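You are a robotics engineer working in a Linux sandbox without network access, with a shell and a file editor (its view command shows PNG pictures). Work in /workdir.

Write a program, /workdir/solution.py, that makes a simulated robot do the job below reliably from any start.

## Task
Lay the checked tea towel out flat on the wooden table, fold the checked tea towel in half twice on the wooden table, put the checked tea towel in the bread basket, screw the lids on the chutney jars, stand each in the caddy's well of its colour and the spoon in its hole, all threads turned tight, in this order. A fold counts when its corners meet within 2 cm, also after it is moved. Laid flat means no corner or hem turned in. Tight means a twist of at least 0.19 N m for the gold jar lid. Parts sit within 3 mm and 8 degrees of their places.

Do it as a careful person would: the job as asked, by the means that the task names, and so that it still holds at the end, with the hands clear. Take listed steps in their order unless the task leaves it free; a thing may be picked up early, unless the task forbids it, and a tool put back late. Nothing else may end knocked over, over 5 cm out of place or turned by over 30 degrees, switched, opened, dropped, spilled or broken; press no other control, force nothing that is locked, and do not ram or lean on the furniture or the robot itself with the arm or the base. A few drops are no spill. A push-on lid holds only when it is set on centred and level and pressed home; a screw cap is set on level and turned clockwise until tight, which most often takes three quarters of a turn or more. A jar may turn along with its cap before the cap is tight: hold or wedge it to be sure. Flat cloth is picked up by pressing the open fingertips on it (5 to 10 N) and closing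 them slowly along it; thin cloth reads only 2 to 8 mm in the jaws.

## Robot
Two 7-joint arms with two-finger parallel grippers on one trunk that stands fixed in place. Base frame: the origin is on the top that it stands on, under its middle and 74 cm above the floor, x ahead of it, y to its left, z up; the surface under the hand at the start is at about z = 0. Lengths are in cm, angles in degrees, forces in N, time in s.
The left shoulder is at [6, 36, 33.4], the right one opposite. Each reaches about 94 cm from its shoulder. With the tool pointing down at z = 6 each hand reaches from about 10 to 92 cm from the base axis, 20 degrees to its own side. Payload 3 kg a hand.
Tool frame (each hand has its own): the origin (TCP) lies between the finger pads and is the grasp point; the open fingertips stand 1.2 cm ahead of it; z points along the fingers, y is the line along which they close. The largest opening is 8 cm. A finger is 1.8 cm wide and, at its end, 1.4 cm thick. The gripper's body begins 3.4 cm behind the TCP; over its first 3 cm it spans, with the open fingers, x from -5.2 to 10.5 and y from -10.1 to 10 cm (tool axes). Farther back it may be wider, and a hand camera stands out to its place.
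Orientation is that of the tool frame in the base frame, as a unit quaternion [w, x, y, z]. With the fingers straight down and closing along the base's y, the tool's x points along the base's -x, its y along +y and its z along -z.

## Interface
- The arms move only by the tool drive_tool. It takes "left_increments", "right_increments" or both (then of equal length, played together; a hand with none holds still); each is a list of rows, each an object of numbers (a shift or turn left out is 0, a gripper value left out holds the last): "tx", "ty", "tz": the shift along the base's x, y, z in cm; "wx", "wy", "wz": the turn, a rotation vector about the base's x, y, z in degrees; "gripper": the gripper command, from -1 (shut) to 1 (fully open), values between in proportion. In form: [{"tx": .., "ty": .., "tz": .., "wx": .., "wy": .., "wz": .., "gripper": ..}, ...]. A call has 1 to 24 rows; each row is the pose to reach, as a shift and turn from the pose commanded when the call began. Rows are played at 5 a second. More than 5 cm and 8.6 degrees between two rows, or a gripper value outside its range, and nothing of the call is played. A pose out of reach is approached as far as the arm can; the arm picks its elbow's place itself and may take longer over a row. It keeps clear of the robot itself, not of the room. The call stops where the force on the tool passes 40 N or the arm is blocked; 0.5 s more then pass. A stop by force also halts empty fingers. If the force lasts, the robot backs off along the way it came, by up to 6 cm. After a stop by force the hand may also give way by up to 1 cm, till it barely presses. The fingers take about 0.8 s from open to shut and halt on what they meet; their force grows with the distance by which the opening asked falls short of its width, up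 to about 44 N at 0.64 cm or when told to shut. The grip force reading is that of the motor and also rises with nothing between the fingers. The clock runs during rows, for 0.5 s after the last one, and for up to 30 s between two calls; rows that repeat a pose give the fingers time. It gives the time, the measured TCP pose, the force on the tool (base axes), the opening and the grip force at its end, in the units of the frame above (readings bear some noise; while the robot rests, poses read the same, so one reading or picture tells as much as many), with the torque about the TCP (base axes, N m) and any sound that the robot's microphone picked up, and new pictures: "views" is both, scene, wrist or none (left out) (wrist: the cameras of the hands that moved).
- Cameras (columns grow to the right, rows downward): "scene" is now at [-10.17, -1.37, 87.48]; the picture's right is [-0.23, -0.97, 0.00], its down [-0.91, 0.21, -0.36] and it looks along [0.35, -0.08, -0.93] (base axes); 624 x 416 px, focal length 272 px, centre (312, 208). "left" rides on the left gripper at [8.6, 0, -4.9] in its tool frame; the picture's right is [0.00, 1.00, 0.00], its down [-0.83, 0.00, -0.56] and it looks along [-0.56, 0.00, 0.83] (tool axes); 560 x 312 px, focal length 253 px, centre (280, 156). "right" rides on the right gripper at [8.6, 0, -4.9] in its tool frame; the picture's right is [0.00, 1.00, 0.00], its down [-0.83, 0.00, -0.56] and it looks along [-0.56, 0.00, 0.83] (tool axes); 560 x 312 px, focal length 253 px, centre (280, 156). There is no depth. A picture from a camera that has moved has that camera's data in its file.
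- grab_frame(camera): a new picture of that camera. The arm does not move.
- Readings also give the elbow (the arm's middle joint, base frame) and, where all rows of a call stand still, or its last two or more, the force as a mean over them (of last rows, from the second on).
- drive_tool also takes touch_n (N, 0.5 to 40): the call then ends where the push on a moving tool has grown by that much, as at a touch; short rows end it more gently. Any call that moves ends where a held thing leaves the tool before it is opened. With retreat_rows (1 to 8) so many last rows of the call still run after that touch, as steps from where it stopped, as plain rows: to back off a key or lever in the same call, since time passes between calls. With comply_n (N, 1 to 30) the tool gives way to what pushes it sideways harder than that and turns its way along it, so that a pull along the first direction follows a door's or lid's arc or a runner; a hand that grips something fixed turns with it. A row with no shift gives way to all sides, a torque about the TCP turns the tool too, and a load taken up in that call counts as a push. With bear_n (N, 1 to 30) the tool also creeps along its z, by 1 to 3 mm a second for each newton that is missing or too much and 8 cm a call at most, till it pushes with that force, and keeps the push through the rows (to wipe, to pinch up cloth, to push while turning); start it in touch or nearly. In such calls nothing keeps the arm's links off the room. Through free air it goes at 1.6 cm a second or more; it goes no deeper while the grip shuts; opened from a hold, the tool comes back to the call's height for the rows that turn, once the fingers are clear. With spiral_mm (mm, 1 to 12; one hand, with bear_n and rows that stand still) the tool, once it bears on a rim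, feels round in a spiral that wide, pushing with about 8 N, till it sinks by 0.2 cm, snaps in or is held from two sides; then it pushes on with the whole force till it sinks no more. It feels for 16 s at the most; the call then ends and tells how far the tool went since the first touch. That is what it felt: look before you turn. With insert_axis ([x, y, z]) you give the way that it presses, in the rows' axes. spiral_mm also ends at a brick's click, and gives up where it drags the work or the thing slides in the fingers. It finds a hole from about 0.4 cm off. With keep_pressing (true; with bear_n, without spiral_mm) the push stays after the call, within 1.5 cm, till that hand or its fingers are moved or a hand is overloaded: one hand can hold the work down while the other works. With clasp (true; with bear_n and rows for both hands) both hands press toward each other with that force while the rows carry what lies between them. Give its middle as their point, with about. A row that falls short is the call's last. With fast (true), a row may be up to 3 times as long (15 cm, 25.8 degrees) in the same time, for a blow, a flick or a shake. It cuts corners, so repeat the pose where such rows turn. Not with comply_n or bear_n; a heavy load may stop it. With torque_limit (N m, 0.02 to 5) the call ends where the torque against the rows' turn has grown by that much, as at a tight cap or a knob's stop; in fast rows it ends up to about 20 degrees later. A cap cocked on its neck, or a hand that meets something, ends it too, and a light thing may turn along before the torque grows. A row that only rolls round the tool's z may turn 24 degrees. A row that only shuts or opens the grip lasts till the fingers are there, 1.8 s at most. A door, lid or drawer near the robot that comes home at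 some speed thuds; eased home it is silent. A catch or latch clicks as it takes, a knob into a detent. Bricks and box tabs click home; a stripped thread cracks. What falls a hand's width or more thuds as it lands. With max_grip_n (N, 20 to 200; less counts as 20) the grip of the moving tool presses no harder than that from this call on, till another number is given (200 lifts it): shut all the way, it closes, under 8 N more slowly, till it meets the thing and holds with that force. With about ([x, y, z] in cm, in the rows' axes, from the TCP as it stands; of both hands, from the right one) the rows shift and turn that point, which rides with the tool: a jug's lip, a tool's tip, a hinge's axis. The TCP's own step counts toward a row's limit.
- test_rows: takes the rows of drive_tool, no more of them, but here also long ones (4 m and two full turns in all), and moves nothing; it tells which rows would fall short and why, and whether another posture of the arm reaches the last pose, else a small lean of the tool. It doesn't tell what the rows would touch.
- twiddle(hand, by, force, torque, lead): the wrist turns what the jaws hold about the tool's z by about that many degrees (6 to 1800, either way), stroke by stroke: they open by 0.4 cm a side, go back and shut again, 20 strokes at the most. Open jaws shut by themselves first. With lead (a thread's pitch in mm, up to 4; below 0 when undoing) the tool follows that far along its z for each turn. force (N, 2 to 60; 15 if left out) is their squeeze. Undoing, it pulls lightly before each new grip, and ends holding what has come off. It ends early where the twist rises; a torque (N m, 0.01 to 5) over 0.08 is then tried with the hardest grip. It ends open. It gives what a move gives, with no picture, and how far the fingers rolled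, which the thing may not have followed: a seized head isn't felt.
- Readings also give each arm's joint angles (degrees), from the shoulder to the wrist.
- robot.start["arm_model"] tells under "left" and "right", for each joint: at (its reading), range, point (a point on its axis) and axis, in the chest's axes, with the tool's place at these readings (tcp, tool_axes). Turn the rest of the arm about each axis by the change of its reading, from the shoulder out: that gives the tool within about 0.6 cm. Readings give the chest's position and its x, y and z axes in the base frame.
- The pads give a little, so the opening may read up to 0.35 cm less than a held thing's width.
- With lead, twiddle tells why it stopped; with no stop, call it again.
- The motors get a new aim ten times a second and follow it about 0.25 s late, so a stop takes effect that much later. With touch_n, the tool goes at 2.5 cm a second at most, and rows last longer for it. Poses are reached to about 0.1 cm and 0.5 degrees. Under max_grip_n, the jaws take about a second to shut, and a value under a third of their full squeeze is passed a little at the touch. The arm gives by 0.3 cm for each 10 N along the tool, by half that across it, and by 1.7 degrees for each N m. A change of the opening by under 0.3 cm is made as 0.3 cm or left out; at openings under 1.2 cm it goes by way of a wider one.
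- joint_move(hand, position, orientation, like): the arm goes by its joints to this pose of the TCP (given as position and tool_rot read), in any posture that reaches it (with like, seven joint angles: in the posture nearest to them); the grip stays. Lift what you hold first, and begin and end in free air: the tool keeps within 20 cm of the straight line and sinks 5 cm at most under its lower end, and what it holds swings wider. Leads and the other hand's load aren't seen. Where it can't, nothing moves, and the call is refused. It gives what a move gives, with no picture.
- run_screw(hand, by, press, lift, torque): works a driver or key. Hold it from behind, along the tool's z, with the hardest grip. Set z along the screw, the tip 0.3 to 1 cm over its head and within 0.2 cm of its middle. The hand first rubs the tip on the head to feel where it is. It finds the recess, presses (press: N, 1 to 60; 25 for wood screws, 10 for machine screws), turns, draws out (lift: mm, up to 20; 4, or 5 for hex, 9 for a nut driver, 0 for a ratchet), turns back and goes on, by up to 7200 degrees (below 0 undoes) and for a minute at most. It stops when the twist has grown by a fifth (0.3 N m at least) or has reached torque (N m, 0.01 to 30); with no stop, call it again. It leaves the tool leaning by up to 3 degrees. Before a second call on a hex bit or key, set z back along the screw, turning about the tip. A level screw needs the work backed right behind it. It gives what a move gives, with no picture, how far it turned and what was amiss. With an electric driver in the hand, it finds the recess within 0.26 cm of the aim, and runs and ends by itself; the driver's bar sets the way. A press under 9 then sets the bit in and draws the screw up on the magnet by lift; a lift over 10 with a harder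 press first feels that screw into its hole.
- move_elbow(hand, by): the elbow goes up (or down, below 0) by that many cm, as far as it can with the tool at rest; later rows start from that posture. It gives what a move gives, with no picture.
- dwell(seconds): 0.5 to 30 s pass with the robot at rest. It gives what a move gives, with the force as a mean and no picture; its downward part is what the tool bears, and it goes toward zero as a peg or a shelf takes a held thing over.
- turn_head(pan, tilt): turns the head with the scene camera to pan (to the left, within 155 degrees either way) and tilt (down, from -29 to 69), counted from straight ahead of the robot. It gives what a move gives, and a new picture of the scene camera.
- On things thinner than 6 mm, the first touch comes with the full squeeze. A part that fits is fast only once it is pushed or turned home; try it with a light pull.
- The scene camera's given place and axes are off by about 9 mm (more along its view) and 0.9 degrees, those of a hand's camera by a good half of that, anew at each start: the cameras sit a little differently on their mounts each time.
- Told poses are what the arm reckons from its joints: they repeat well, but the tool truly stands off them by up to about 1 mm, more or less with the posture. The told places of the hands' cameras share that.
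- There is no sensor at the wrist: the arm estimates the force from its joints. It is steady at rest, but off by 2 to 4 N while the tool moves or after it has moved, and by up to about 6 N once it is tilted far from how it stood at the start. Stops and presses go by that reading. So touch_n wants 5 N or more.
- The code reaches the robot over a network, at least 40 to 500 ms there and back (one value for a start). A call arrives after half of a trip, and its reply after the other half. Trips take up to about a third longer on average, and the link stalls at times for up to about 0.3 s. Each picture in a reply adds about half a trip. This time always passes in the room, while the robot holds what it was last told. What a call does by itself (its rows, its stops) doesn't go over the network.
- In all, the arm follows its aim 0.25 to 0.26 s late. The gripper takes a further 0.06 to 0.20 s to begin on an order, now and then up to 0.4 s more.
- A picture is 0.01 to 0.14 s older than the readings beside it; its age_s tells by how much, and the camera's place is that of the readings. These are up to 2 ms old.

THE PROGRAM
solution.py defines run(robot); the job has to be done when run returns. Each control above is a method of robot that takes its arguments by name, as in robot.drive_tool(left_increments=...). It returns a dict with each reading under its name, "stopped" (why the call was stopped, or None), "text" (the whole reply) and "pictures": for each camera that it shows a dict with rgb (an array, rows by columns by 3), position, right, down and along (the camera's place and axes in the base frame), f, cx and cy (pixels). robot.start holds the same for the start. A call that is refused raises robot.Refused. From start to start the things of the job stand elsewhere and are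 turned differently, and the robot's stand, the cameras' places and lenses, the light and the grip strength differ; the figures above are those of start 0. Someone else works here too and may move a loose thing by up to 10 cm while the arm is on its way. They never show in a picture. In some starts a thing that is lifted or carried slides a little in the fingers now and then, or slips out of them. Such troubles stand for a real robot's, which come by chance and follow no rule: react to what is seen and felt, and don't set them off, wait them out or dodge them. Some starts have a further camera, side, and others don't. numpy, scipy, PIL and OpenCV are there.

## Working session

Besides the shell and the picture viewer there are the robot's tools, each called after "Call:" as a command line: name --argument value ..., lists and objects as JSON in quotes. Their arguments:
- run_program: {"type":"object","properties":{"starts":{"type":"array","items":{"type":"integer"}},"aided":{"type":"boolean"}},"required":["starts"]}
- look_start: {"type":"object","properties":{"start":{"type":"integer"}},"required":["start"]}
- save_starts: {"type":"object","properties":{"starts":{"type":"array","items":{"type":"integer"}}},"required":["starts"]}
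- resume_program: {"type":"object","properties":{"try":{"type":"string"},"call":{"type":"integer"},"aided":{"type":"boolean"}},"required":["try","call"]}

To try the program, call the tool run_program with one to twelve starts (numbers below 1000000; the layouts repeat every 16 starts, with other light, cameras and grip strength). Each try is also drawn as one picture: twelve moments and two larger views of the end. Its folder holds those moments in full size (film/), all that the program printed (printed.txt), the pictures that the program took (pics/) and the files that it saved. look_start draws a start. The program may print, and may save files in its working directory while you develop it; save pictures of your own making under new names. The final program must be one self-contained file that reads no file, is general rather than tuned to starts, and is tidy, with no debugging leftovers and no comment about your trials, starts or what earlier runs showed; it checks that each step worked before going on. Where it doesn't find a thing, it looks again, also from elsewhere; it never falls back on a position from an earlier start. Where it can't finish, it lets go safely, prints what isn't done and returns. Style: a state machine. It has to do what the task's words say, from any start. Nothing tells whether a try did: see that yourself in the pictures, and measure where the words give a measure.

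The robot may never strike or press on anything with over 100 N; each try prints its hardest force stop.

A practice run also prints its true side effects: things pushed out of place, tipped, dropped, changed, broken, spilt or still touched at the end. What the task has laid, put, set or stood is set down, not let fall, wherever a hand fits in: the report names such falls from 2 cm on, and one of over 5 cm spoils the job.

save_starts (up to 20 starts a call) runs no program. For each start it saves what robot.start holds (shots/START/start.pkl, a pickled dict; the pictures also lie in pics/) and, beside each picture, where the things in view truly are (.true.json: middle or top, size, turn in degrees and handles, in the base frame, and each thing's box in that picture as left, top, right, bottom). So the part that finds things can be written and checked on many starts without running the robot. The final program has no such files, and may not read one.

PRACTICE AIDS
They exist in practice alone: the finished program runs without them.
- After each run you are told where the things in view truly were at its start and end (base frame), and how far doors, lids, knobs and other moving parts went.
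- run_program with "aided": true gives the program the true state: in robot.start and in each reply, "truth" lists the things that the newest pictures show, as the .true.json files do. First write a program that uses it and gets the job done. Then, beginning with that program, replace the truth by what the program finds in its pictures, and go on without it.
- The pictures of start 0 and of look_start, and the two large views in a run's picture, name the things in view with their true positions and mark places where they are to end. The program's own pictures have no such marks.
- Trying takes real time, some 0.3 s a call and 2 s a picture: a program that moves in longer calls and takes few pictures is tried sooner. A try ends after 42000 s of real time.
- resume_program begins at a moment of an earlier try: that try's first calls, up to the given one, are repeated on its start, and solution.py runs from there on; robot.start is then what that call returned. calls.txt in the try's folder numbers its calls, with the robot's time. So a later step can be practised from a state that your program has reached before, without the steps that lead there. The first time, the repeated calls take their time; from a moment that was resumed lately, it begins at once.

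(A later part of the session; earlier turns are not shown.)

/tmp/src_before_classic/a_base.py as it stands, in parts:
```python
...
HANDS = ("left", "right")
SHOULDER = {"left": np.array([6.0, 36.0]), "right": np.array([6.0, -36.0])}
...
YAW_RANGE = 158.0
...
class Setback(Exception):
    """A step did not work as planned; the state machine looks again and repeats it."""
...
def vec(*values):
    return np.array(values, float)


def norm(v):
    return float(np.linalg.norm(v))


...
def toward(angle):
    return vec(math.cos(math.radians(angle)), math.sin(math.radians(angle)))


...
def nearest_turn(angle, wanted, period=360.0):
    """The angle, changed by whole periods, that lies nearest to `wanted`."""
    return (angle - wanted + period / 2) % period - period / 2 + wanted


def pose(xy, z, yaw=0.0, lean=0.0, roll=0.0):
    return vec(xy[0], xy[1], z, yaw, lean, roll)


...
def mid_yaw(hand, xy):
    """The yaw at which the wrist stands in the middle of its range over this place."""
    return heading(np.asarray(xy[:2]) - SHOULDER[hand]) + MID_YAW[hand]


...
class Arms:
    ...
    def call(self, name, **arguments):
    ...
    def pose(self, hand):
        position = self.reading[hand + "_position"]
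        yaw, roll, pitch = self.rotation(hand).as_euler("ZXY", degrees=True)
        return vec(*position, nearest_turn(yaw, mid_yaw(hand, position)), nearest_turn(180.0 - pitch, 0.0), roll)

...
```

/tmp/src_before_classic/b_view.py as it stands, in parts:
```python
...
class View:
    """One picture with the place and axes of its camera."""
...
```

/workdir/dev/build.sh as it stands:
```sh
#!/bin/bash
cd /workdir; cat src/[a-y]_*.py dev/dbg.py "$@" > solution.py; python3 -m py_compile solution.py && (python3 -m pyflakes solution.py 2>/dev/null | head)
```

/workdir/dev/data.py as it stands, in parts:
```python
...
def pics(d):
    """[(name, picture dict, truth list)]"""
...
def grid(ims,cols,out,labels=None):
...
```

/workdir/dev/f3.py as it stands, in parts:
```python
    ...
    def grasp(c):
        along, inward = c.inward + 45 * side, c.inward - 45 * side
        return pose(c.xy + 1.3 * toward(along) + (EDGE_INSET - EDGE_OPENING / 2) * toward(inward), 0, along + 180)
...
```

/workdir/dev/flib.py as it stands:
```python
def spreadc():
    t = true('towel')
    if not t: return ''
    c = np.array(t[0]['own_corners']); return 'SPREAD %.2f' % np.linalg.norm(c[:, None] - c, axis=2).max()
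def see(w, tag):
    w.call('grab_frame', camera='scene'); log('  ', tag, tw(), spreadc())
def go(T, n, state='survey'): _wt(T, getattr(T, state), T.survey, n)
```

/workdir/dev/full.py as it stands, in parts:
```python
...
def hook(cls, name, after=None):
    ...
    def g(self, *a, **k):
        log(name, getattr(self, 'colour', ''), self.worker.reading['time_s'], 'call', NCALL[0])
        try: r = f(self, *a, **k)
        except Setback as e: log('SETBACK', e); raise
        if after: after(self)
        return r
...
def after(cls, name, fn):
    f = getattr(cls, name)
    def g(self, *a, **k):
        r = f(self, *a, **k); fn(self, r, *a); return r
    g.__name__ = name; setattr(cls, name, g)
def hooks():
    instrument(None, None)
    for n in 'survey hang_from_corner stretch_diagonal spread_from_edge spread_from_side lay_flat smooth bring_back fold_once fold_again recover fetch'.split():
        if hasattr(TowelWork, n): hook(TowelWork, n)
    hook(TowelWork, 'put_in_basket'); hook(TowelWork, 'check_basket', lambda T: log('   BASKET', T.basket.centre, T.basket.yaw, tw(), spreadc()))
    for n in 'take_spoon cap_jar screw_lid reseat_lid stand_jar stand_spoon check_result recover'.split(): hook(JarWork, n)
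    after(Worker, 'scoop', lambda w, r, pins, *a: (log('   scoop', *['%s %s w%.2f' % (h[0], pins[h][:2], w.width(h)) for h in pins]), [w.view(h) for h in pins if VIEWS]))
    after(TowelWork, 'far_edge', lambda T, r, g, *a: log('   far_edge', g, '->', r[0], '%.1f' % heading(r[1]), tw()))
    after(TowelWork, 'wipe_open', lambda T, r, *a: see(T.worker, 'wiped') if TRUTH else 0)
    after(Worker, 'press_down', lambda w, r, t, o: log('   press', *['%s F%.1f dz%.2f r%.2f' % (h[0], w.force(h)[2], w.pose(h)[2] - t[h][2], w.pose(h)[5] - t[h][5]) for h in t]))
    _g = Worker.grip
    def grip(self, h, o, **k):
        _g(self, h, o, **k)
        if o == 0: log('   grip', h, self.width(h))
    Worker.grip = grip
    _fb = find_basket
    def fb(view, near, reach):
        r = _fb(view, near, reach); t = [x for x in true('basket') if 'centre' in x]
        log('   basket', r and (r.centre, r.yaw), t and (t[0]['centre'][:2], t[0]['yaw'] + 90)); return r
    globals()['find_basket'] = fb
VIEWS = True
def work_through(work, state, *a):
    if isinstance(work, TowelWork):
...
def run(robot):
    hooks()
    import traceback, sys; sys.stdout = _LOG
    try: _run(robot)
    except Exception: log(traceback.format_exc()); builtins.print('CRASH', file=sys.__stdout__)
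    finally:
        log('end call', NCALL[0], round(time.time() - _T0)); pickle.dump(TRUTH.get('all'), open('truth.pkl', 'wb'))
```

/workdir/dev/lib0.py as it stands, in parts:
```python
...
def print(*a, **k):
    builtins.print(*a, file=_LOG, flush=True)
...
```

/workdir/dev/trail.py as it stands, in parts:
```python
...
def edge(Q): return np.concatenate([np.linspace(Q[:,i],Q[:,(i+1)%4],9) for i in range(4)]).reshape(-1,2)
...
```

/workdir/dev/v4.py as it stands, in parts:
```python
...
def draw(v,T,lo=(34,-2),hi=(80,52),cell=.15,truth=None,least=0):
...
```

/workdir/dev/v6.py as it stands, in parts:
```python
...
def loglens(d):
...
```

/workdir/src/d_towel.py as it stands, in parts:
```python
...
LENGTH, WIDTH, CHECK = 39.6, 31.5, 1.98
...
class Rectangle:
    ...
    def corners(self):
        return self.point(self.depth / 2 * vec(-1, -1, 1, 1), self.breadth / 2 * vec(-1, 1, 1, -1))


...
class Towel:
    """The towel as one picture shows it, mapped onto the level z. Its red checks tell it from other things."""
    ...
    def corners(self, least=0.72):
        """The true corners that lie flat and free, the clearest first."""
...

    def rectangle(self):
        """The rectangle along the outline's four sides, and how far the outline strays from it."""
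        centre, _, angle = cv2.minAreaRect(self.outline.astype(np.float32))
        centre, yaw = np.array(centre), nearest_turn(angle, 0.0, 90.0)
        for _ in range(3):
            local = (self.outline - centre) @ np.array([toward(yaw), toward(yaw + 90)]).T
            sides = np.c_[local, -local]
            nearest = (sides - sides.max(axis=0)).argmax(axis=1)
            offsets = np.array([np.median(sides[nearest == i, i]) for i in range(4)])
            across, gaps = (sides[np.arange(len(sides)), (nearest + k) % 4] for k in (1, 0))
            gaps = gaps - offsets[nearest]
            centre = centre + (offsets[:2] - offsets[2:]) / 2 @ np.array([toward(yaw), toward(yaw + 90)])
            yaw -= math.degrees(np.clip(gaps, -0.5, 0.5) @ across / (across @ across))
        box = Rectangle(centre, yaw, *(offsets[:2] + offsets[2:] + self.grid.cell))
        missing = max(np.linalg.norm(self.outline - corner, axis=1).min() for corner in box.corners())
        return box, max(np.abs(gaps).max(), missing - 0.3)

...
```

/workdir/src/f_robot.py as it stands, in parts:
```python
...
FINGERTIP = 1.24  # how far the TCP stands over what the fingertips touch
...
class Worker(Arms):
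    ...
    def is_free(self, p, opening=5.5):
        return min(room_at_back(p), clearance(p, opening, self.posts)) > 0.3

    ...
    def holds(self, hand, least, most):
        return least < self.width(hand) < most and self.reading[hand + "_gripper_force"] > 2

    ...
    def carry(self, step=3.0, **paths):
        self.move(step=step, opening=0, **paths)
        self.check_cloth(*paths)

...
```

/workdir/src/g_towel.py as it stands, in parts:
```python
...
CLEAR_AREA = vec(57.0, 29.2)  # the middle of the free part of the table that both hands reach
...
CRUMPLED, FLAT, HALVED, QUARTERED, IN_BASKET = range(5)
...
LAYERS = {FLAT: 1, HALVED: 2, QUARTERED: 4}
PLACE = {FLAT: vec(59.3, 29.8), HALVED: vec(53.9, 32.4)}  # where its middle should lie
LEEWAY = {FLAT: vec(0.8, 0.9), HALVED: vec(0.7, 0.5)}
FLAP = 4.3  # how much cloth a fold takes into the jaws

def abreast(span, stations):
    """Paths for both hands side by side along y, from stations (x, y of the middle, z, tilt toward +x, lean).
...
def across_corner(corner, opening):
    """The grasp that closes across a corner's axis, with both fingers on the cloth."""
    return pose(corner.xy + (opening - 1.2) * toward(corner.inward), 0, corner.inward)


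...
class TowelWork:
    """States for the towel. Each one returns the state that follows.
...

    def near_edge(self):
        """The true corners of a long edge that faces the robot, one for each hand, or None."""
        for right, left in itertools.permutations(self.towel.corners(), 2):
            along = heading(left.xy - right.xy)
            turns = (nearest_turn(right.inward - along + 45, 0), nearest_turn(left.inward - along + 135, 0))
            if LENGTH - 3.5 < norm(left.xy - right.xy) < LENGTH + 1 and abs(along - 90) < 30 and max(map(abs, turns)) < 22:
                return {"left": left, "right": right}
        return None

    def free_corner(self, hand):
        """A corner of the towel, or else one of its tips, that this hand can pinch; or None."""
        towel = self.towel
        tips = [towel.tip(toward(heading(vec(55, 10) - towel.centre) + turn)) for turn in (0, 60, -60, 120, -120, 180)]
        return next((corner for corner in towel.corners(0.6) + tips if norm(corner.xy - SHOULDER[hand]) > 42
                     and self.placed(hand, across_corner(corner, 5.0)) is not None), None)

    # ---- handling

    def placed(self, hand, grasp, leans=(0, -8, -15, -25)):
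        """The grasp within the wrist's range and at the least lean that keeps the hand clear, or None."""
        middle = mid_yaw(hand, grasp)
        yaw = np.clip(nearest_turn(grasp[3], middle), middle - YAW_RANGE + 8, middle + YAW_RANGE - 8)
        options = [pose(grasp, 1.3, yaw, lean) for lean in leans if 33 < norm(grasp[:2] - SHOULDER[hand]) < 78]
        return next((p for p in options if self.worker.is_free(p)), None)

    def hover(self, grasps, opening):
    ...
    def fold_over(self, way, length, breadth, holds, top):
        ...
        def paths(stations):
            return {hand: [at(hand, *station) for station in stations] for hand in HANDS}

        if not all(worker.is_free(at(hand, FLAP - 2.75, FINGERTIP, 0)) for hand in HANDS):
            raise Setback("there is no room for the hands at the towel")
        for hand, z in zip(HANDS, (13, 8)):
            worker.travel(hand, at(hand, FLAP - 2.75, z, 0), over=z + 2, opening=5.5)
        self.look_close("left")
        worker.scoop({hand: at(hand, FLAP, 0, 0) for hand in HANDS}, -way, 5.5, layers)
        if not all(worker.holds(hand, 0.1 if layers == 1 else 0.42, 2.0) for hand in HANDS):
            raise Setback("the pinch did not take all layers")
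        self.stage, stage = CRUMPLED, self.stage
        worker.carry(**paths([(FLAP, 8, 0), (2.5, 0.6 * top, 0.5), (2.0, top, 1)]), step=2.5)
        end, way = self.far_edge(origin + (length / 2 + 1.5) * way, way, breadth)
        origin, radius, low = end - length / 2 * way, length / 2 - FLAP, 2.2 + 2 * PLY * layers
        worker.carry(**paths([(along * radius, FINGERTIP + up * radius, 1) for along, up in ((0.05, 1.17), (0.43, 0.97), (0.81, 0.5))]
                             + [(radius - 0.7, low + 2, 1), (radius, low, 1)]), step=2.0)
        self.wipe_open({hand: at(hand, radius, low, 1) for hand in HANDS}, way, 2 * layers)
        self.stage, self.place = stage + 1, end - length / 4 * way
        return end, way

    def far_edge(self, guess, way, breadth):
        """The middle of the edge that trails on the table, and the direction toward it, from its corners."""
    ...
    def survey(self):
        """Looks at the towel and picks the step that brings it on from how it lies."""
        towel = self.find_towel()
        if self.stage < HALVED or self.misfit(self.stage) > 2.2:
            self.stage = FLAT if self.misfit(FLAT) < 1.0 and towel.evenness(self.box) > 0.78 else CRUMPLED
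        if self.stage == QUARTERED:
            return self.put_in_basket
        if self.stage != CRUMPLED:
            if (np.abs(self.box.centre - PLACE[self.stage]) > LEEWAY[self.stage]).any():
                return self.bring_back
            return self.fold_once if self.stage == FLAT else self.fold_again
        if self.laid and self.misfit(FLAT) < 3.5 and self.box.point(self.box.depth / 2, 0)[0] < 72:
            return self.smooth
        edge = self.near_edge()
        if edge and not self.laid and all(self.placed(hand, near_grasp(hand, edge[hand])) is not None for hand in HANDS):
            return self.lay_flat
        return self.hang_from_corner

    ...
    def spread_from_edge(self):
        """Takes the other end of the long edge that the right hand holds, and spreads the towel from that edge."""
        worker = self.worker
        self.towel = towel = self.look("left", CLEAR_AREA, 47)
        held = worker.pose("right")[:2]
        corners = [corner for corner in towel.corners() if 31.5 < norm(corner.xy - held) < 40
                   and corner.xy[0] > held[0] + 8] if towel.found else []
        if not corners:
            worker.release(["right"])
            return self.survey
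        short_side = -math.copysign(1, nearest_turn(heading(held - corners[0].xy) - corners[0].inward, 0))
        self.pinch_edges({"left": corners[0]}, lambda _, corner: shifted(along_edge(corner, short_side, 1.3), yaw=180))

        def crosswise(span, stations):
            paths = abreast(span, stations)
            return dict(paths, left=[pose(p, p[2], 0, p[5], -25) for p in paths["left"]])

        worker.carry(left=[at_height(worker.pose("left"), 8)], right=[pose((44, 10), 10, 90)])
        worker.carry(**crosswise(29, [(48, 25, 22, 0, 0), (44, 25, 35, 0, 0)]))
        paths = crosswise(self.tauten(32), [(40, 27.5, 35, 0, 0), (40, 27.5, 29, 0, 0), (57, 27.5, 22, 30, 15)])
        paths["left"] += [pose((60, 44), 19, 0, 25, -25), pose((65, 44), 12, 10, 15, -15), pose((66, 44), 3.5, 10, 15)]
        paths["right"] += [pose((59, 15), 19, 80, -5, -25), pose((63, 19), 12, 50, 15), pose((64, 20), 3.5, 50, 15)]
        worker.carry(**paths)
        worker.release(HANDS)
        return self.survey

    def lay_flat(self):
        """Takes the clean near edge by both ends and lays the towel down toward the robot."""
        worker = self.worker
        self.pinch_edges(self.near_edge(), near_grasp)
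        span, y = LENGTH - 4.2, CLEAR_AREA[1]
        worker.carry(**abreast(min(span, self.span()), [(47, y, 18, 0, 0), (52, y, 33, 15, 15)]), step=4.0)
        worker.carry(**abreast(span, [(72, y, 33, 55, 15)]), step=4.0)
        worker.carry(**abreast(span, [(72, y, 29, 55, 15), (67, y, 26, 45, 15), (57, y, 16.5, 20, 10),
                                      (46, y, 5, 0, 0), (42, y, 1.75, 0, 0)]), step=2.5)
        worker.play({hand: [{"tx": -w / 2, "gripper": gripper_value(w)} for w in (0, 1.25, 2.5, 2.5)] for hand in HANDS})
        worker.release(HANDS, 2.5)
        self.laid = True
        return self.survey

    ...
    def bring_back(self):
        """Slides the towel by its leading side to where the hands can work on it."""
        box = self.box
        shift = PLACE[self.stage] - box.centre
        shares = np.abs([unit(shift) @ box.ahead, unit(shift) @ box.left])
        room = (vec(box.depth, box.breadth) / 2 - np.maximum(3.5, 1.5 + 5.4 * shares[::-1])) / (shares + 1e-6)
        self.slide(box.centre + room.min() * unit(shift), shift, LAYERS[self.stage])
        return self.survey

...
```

```bash
cd /workdir; python3 - <<'E'
import re
s=open('src/d_towel.py').read()
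s=s.replace('''    def rectangle(self):
''','''    def weave_heading(self, xy, radius):
        """The direction of the weave round this place, from 0 to 90 degrees."""
        close = (self.mask > 0) & (np.linalg.norm(self.grid.xy - xy, axis=2) < radius)
        waves = np.exp(1j * np.pi / CHECK * self.grid.xy[close] @ np.array([toward(angle) for angle in range(180)]).T)
        strength = np.abs((self.redness[close] - self.redness[close].mean()) @ waves)
        return float(np.argmax(strength[:90] + strength[90:]))

    def rectangle(self):
''')
open('src/d_towel.py','w').write(s)
E
cat > dev/v7.py <<'E'
exec(open('/workdir/dev/v6.py').read().split("if __name__=='__main__':\n  ims")[0])
ims=[];lab=[]
for d in sys.argv[1:]:
    P=pics('runs/'+d); L=loglens(d); out=[]
    log=open('runs/'+d+'/log.txt').read().split('\n'); E=[]
    for i,l in enumerate(log):
        if l.startswith('spread_from_edge '):
            o=[x.split()[1] for x in log[i:] if x.strip().startswith('open')]; E.append((eval(log[i+2].split()[4]),o[1]))
    for n,p,t in P:
        if 'left' not in n or norm(np.array(p['position'])-(49.6,29.2,47))>1 or not t or not tt(t,'towel'): continue
        c=tt(t,'towel')[0]['own_corners']; e=[x for x in E if x[0]==c]
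        if not e: continue
        v=View(p,L['left']); T=Towel(v,CLEAR_AREA)
        a=[T.weave_heading(xy,6.0) for xy in (vec(48,27.5),vec(46,22),vec(46,33))]
        out.append('%s %s'%(a,e[0][1])); ims.append(draw(v,T,(34,0),(70,54),.2,c,.5)); lab.append(d[9:]+' %d %s'%(a[0],e[0][1]))
    print(d,' | '.join(out))
grid(ims,9,'/tmp/m.png',lab)
E
python3 dev/v7.py 110_start{1,4,5,7,9,10}
```

```text
110_start1 [50.0, 51.0, 49.0] 0.71 | [52.0, 51.0, 53.0] 0.63 | [36.0, 35.0, 36.0] 0.38 | [9.0, 34.0, 11.0] 0.31 | [45.0, 44.0, 51.0] 0.31 | [28.0, 33.0, 28.0] 0.49 | [43.0, 41.0, 45.0] 0.49 | [47.0, 47.0, 49.0] 0.75 | [38.0, 38.0, 39.0] 0.53 | [50.0, 49.0, 50.0] 0.77
110_start4 [47.0, 47.0, 47.0] 0.77
110_start5 [46.0, 46.0, 47.0] 0.81 | [74.0, 41.0, 64.0] 0.41
110_start7 [50.0, 50.0, 50.0] 0.71 | [37.0, 36.0, 37.0] 0.36 | [48.0, 48.0, 47.0] 0.69
110_start9 [49.0, 50.0, 49.0] 0.73
110_start10 [35.0, 36.0, 38.0] 0.33 | [42.0, 41.0, 41.0] 0.49 | [86.0, 79.0, 83.0] 0.35 | [31.0, 45.0, 29.0] 0.32 | [51.0, 50.0, 51.0] 0.54 | [51.0, 50.0, 51.0] 0.47 | [63.0, 53.0, 65.0] 0.61
```

View /tmp/m.png

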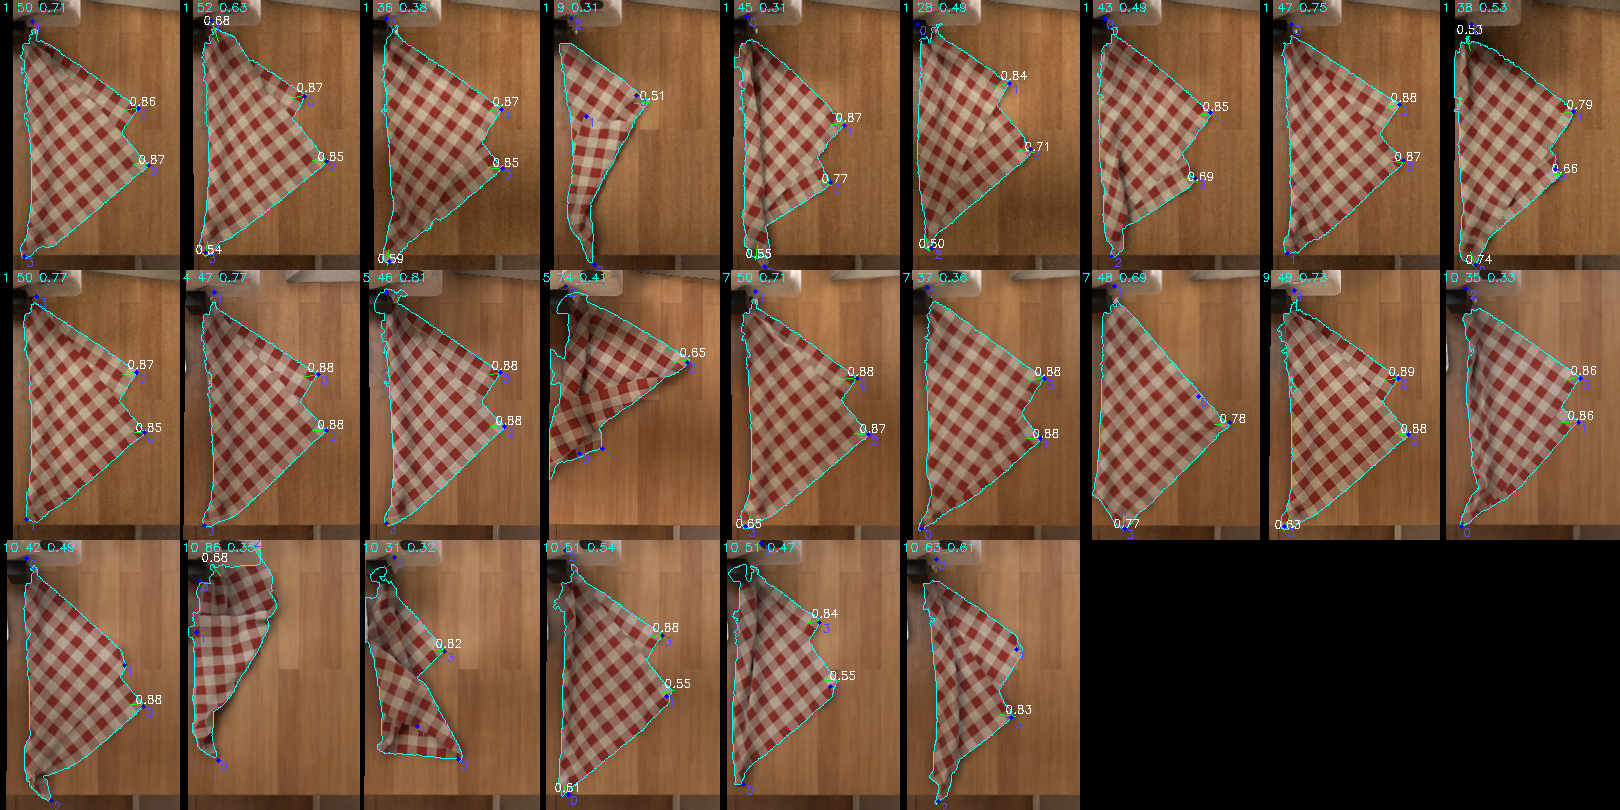

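```bash
cd /workdir; awk '/call 449/{q=1} q' runs/110_start7/log.txt | sed -E 's/\([0-9.,-]+\|[0-9.]+\) ?//g' | cut -c1-190; grep -h STOP runs/110_start{4,9}/log.txt | head -3 | cut -c1-120; cat runs/110_start7/printed.txt | tail -5
```

```text
fold_again  822.2 call 449
   press l F6.2 dz-0.04 r0.19 r F6.7 dz-0.04 r-0.42
   scoop l [60.33 16.55] w0.48 r [47.73 16.65] w0.61
   far_edge [54.06 33.6 ] -> [56.58 31.89] 76.5 open 0.24 top 27.7 [[61.8,14.2,27.6],[60.6,14.1,25.7],[63.6,31.4,0.1],[64.7,29.8,1.4]]
   wiped open 0.24 top 3.5 [[64.6,33.7,3.5],[62.9,29.5,0.9],[64.4,34.5,0.1],[65.6,32.7,1.4]] SPREAD 5.28
survey  886.2 call 479
   look l True [56.69 25.92] 16.4x18.4 y-5.8 s0.79 e0.30 
         open 0.24 top 2.7 [[64.8,33.5,2.7],[63.6,30.7,1.1],[64.4,34.5,0.1],[65.6,32.8,1.4]] SPREAD 4.01
put_in_basket  888.7 call 482
   basket (array([ 18.5 , -58.25]), 3) ([18.5, -58.3], 4.0)
   press r F5.0 dz0.03 r0.13
   scoop r [56.03 19.44] w0.48
check_basket  935.6 call 508
   basket (array([ 18.5, -58.5]), 3) ([18.5, -58.3], 4.0)
   BASKET [ 18.5 -58.5] 3 open 0.26 top 4.0 [[30.7,-63.5,0.9],[27.4,-63.4,2.1],[28.0,-64.8,0.6],[26.1,-65.6,2.0]] SPREAD 5.17
take_spoon green 940.3 call 511
SETBACK the spoon is no longer where it was
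take_spoon: the spoon is no longer where it was
recover green 951.7 call 522
take_spoon green 951.7 call 522
   grip left 0.78
cap_jar green 976.8 call 541
   grip right 5.3
screw_lid green 1006.0 call 560
  STOP 1044.3 stopped in row 15 (right hand): the arm was blocked (hand on something outside); the commanded pose is now the measured one
cap_jar red 1066.8 call 592
   grip right 5.32
screw_lid red 1092.9 call 611
stand_jar red 1152.8 call 642
   grip right 5.42
stand_jar green 1183.2 call 665
   grip right 5.44
stand_spoon green 1213.3 call 685
check_result green 1235.3 call 701
The job is done.
end call 709 4441
  STOP 226.1 stopped in row 9 (left hand): the force on the tool passed its limit at 43 N (the readings are from after t
  STOP 498.4 stopped in row 9 (right hand): the force on the tool passed its limit at 50 N (the readings are from after 
  STOP 560.2 stopped in row 9 (left hand): the held thing left the tool; the commanded pose is now the measured one
```

```bash
cd /workdir; python3 - <<'E'
s=open('src/g_towel.py').read()
def rep(a,b):
    global s
    assert s.count(a)==1,a
    s=s.replace(a,b)
rep('''PLACE = {FLAT: vec(59.3, 29.8), HALVED: vec(53.9, 32.4)}  # where its middle should lie
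LEEWAY = {FLAT: vec(0.8, 0.9), HALVED: vec(0.7, 0.5)}
''','''PLACE = {FLAT: vec(43.7, 10.0), HALVED: vec(61.9, 12.9)}  # where the corner with the least room round it should lie
LEEWAY = {FLAT: vec(0.7, 0.9), HALVED: vec(0.7, 0.5)}
''')
rep('max(map(abs, turns)) < 22','max(map(abs, turns)) < 33')
rep('''    def near_edge(self):''','''    def way_back(self):
        """The shift that brings the flat or halved towel to its place."""
        return PLACE[self.stage] - self.box.corners()[0 if self.stage == FLAT else 3]

    def near_edge(self):''')
rep('''(np.abs(self.box.centre - PLACE[self.stage]) > LEEWAY[self.stage]).any()''','''(np.abs(self.way_back()) > LEEWAY[self.stage]).any()''')
rep('''        box = self.box
        shift = PLACE[self.stage] - box.centre
''','''        box, shift = self.box, self.way_back()
''')
rep('''        return next((corner for corner in towel.corners(0.6) + tips if norm(corner.xy - SHOULDER[hand]) > 42
                     and self.placed(hand, across_corner(corner, 5.0)) is not None), None)
''','''        return next((corner for corner in towel.uppermost(towel.corners(0.6)) + tips if norm(corner.xy - SHOULDER[hand]) > 42
                     and self.placed(hand, across_corner(corner, 5.0)) is not None), None)
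''')
rep('''    def placed(self, hand, grasp, leans=(0, -8, -15, -25)):
        """The grasp within the wrist's range and at the least lean that keeps the hand clear, or None."""
        middle = mid_yaw(hand, grasp)
        yaw = np.clip(nearest_turn(grasp[3], middle), middle - YAW_RANGE + 8, middle + YAW_RANGE - 8)
        options = [pose(grasp, 1.3, yaw, lean) for lean in leans if 33 < norm(grasp[:2] - SHOULDER[hand]) < 78]
        return next((p for p in options if self.worker.is_free(p)), None)
''','''    def placed(self, hand, grasp):
        """The grasp within the wrist's range, leant and turned as little as keeps the hand clear; or None."""
        middle = mid_yaw(hand, grasp)
        yaws = np.clip(nearest_turn(grasp[3], middle) + vec(0, 15, -15, 30, -30), middle - YAW_RANGE + 8, middle + YAW_RANGE - 8)
        options = [pose(grasp, 1.3, yaw, lean) for yaw in yaws for lean in (0, -8, -15, -25)]
        return next((p for p in options if self.worker.is_free(p) and 33 < norm(p[:2] - SHOULDER[hand]) < 78), None)
''')
rep('''        if not all(worker.holds(hand, 0.1 if layers == 1 else 0.42, 2.0) for hand in HANDS):
            raise Setback("the pinch did not take all layers")
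''','''        if not all(worker.holds(hand, 0.1 * layers, 2.0) for hand in HANDS):
            raise Setback("the pinch did not take all layers")
''')
rep('''        worker.carry(**paths([(along * radius, FINGERTIP + up * radius, 1) for along, up in ((0.05, 1.17), (0.43, 0.97), (0.81, 0.5))]
                             + [(radius - 0.7, low + 2, 1), (radius, low, 1)]), step=2.0)
''','''        worker.carry(**paths([(along * radius, FINGERTIP + up * radius, 1)
                              for along, up in ((0.05, 1.17), (0.43, 0.94), (0.78, 0.48))]), step=2.0)
        with contextlib.suppress(Setback):
            end, way = self.far_edge(end, way, breadth)
        origin = end - length / 2 * way
        worker.carry(**paths([(radius - 1.0, low + 1.8, 1), (radius, low, 1)]), step=2.0)
''')
rep('''        corners = [corner for corner in towel.corners() if 31.5 < norm(corner.xy - held) < 40
                   and corner.xy[0] > held[0] + 8] if towel.found else []
        if not corners:
''','''        corners = [corner for corner in towel.uppermost(towel.corners()) if corner.xy[0] > held[0] + 8] if towel.found else []
        if not corners or not 31.5 < norm(corners[0].xy - held) < 40 or towel.skew(corners[0]) > 8:
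''')
rep('''        """Takes the other end of the long edge that the right hand holds, and spreads the towel from that edge."""
''','''        """Takes the other end of the long edge that the right hand holds, and spreads the towel from that edge.

        That edge has to lie uppermost, or the other half of the towel would hang over it.
        """
''')
rep('''        worker.carry(**abreast(span, [(72, y, 33, 55, 15)]), step=4.0)
        worker.carry(**abreast(span, [(72, y, 29, 55, 15), (67, y, 26, 45, 15), (57, y, 16.5, 20, 10),
                                      (46, y, 5, 0, 0), (42, y, 1.75, 0, 0)]), step=2.5)
''','''        worker.carry(**abreast(span, [(73, y, 33, 55, 15)]), step=3.0)
        worker.call("dwell", seconds=2.0)  # a hem that swings forward as it lands is turned under
        worker.carry(**abreast(span, [(73, y, 30.5, 55, 15), (69, y, 28, 50, 15), (65, y, 24.7, 40, 15)]), step=1.2)
        worker.carry(**abreast(span, [(57, y, 17, 20, 10), (46, y, 5, 0, 0), (42, y, 1.75, 0, 0)]), step=2.5)
''')
open('src/g_towel.py','w').write(s)
s=open('src/d_towel.py').read()
rep('''    def weave_heading(self, xy, radius):
        """The direction of the weave round this place, from 0 to 90 degrees."""
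        close = (self.mask > 0) & (np.linalg.norm(self.grid.xy - xy, axis=2) < radius)
        waves = np.exp(1j * np.pi / CHECK * self.grid.xy[close] @ np.array([toward(angle) for angle in range(180)]).T)
        strength = np.abs((self.redness[close] - self.redness[close].mean()) @ waves)
        return float(np.argmax(strength[:90] + strength[90:]))
''','''    def skew(self, corner):
        """By how much a corner's edges are turned from the weave that shows in the towel's middle."""
        close = np.linalg.norm(self.grid.xy - self.centre, axis=2) < 6.0
        waves = np.exp(1j * np.pi / CHECK * self.grid.xy[close] @ np.array([toward(angle) for angle in range(180)]).T)
        strength = np.abs((self.redness[close] - self.redness[close].mean()) @ waves)
        return abs(nearest_turn(corner.inward - 45 - np.argmax(strength[:90] + strength[90:]), 0, 90))

    def uppermost(self, corners):
        """These corners, with those of the topmost layer first."""
        return sorted(corners, key=self.skew)
''')
open('src/d_towel.py','w').write(s)
s=open('dev/v7.py').read()
rep("a=[T.weave_heading(xy,6.0) for xy in (vec(48,27.5),vec(46,22),vec(46,33))]","a=[(round(c.xy[1]),round(T.skew(c))) for c in T.uppermost(T.corners()) if c.xy[0]>48]")
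rep("; ims.append(draw(v,T,(34,0),(70,54),.2,c,.5)); lab.append(d[9:]+' %d %s'%(a[0],e[0][1]))","")
rep("grid(ims,9,'/tmp/m.png',lab)","")
open('dev/v7.py','w').write(s)
E
python3 dev/v7.py 110_start{1,4,5,7,9,10}
```

```text
110_start1 [(33, 1), (21, 15)] 0.71 | [(32, 2), (19, 22)] 0.63 | [(22, 4), (34, 17)] 0.38 | [] 0.31 | [(25, 4), (37, 15)] 0.31 | [(16, 2)] 0.49 | [(23, 8)] 0.49 | [(32, 2), (21, 15)] 0.75 | [(22, 4)] 0.53 | [(33, 2), (20, 19)] 0.77
110_start4 [(32, 1), (21, 15)] 0.77
110_start5 [(31, 0), (20, 14)] 0.81 | [] 0.41
110_start7 [(33, 2), (21, 14)] 0.71 | [(21, 5), (34, 14)] 0.36 | [(31, 1)] 0.69
110_start9 [(33, 1), (21, 15)] 0.73
110_start10 [(21, 3), (30, 7)] 0.33 | [(33, 6)] 0.49 | [] 0.35 | [(22, 28)] 0.32 | [(19, 18)] 0.54 | [(16, 23)] 0.47 | [(35, 13)] 0.61
```

```bash
cd /workdir; python3 - <<'E'
s=open('dev/full.py').read()
s=s.replace("""        log(name, getattr(self, 'colour', ''),""","""        if name == 'survey' and time.time() - _T0 > LIMIT[0] * 60 and self.stage == CRUMPLED or time.time() - _T0 > LIMIT[1] * 60: raise SystemExit
        if name == 'take_spoon' and not LIMIT[2]: raise SystemExit
        log(name, getattr(self, 'colour', ''),""")
s=s.replace("    except Exception: log(traceback","    except SystemExit: pass\n    except Exception: log(traceback")
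s=s.replace("VIEWS = True","VIEWS = True\nLIMIT = (38, 60, False)")
s=s.replace("""    after(TowelWork, 'far_edge', lambda T, r, g, *a: log(""","""    _wo = TowelWork.wipe_open
    def wo(T, holds, way, layers):
        mid = (holds['left'][:2] + holds['right'][:2]) / 2 + FLAP * way; log('   holds', holds['left'][:2], holds['right'][:2])
        with contextlib.suppress(Setback): T.far_edge(mid, way, LENGTH if layers == 2 else 16)
        _wo(T, holds, way, layers)
    TowelWork.wipe_open = wo
    after(TowelWork, 'far_edge', lambda T, r, g, *a: log(""")
open('dev/full.py','w').write(s)
E
dev/build.sh dev/clib.py dev/flib.py src/z_main.py dev/full.py
```

```text
(no output)
```

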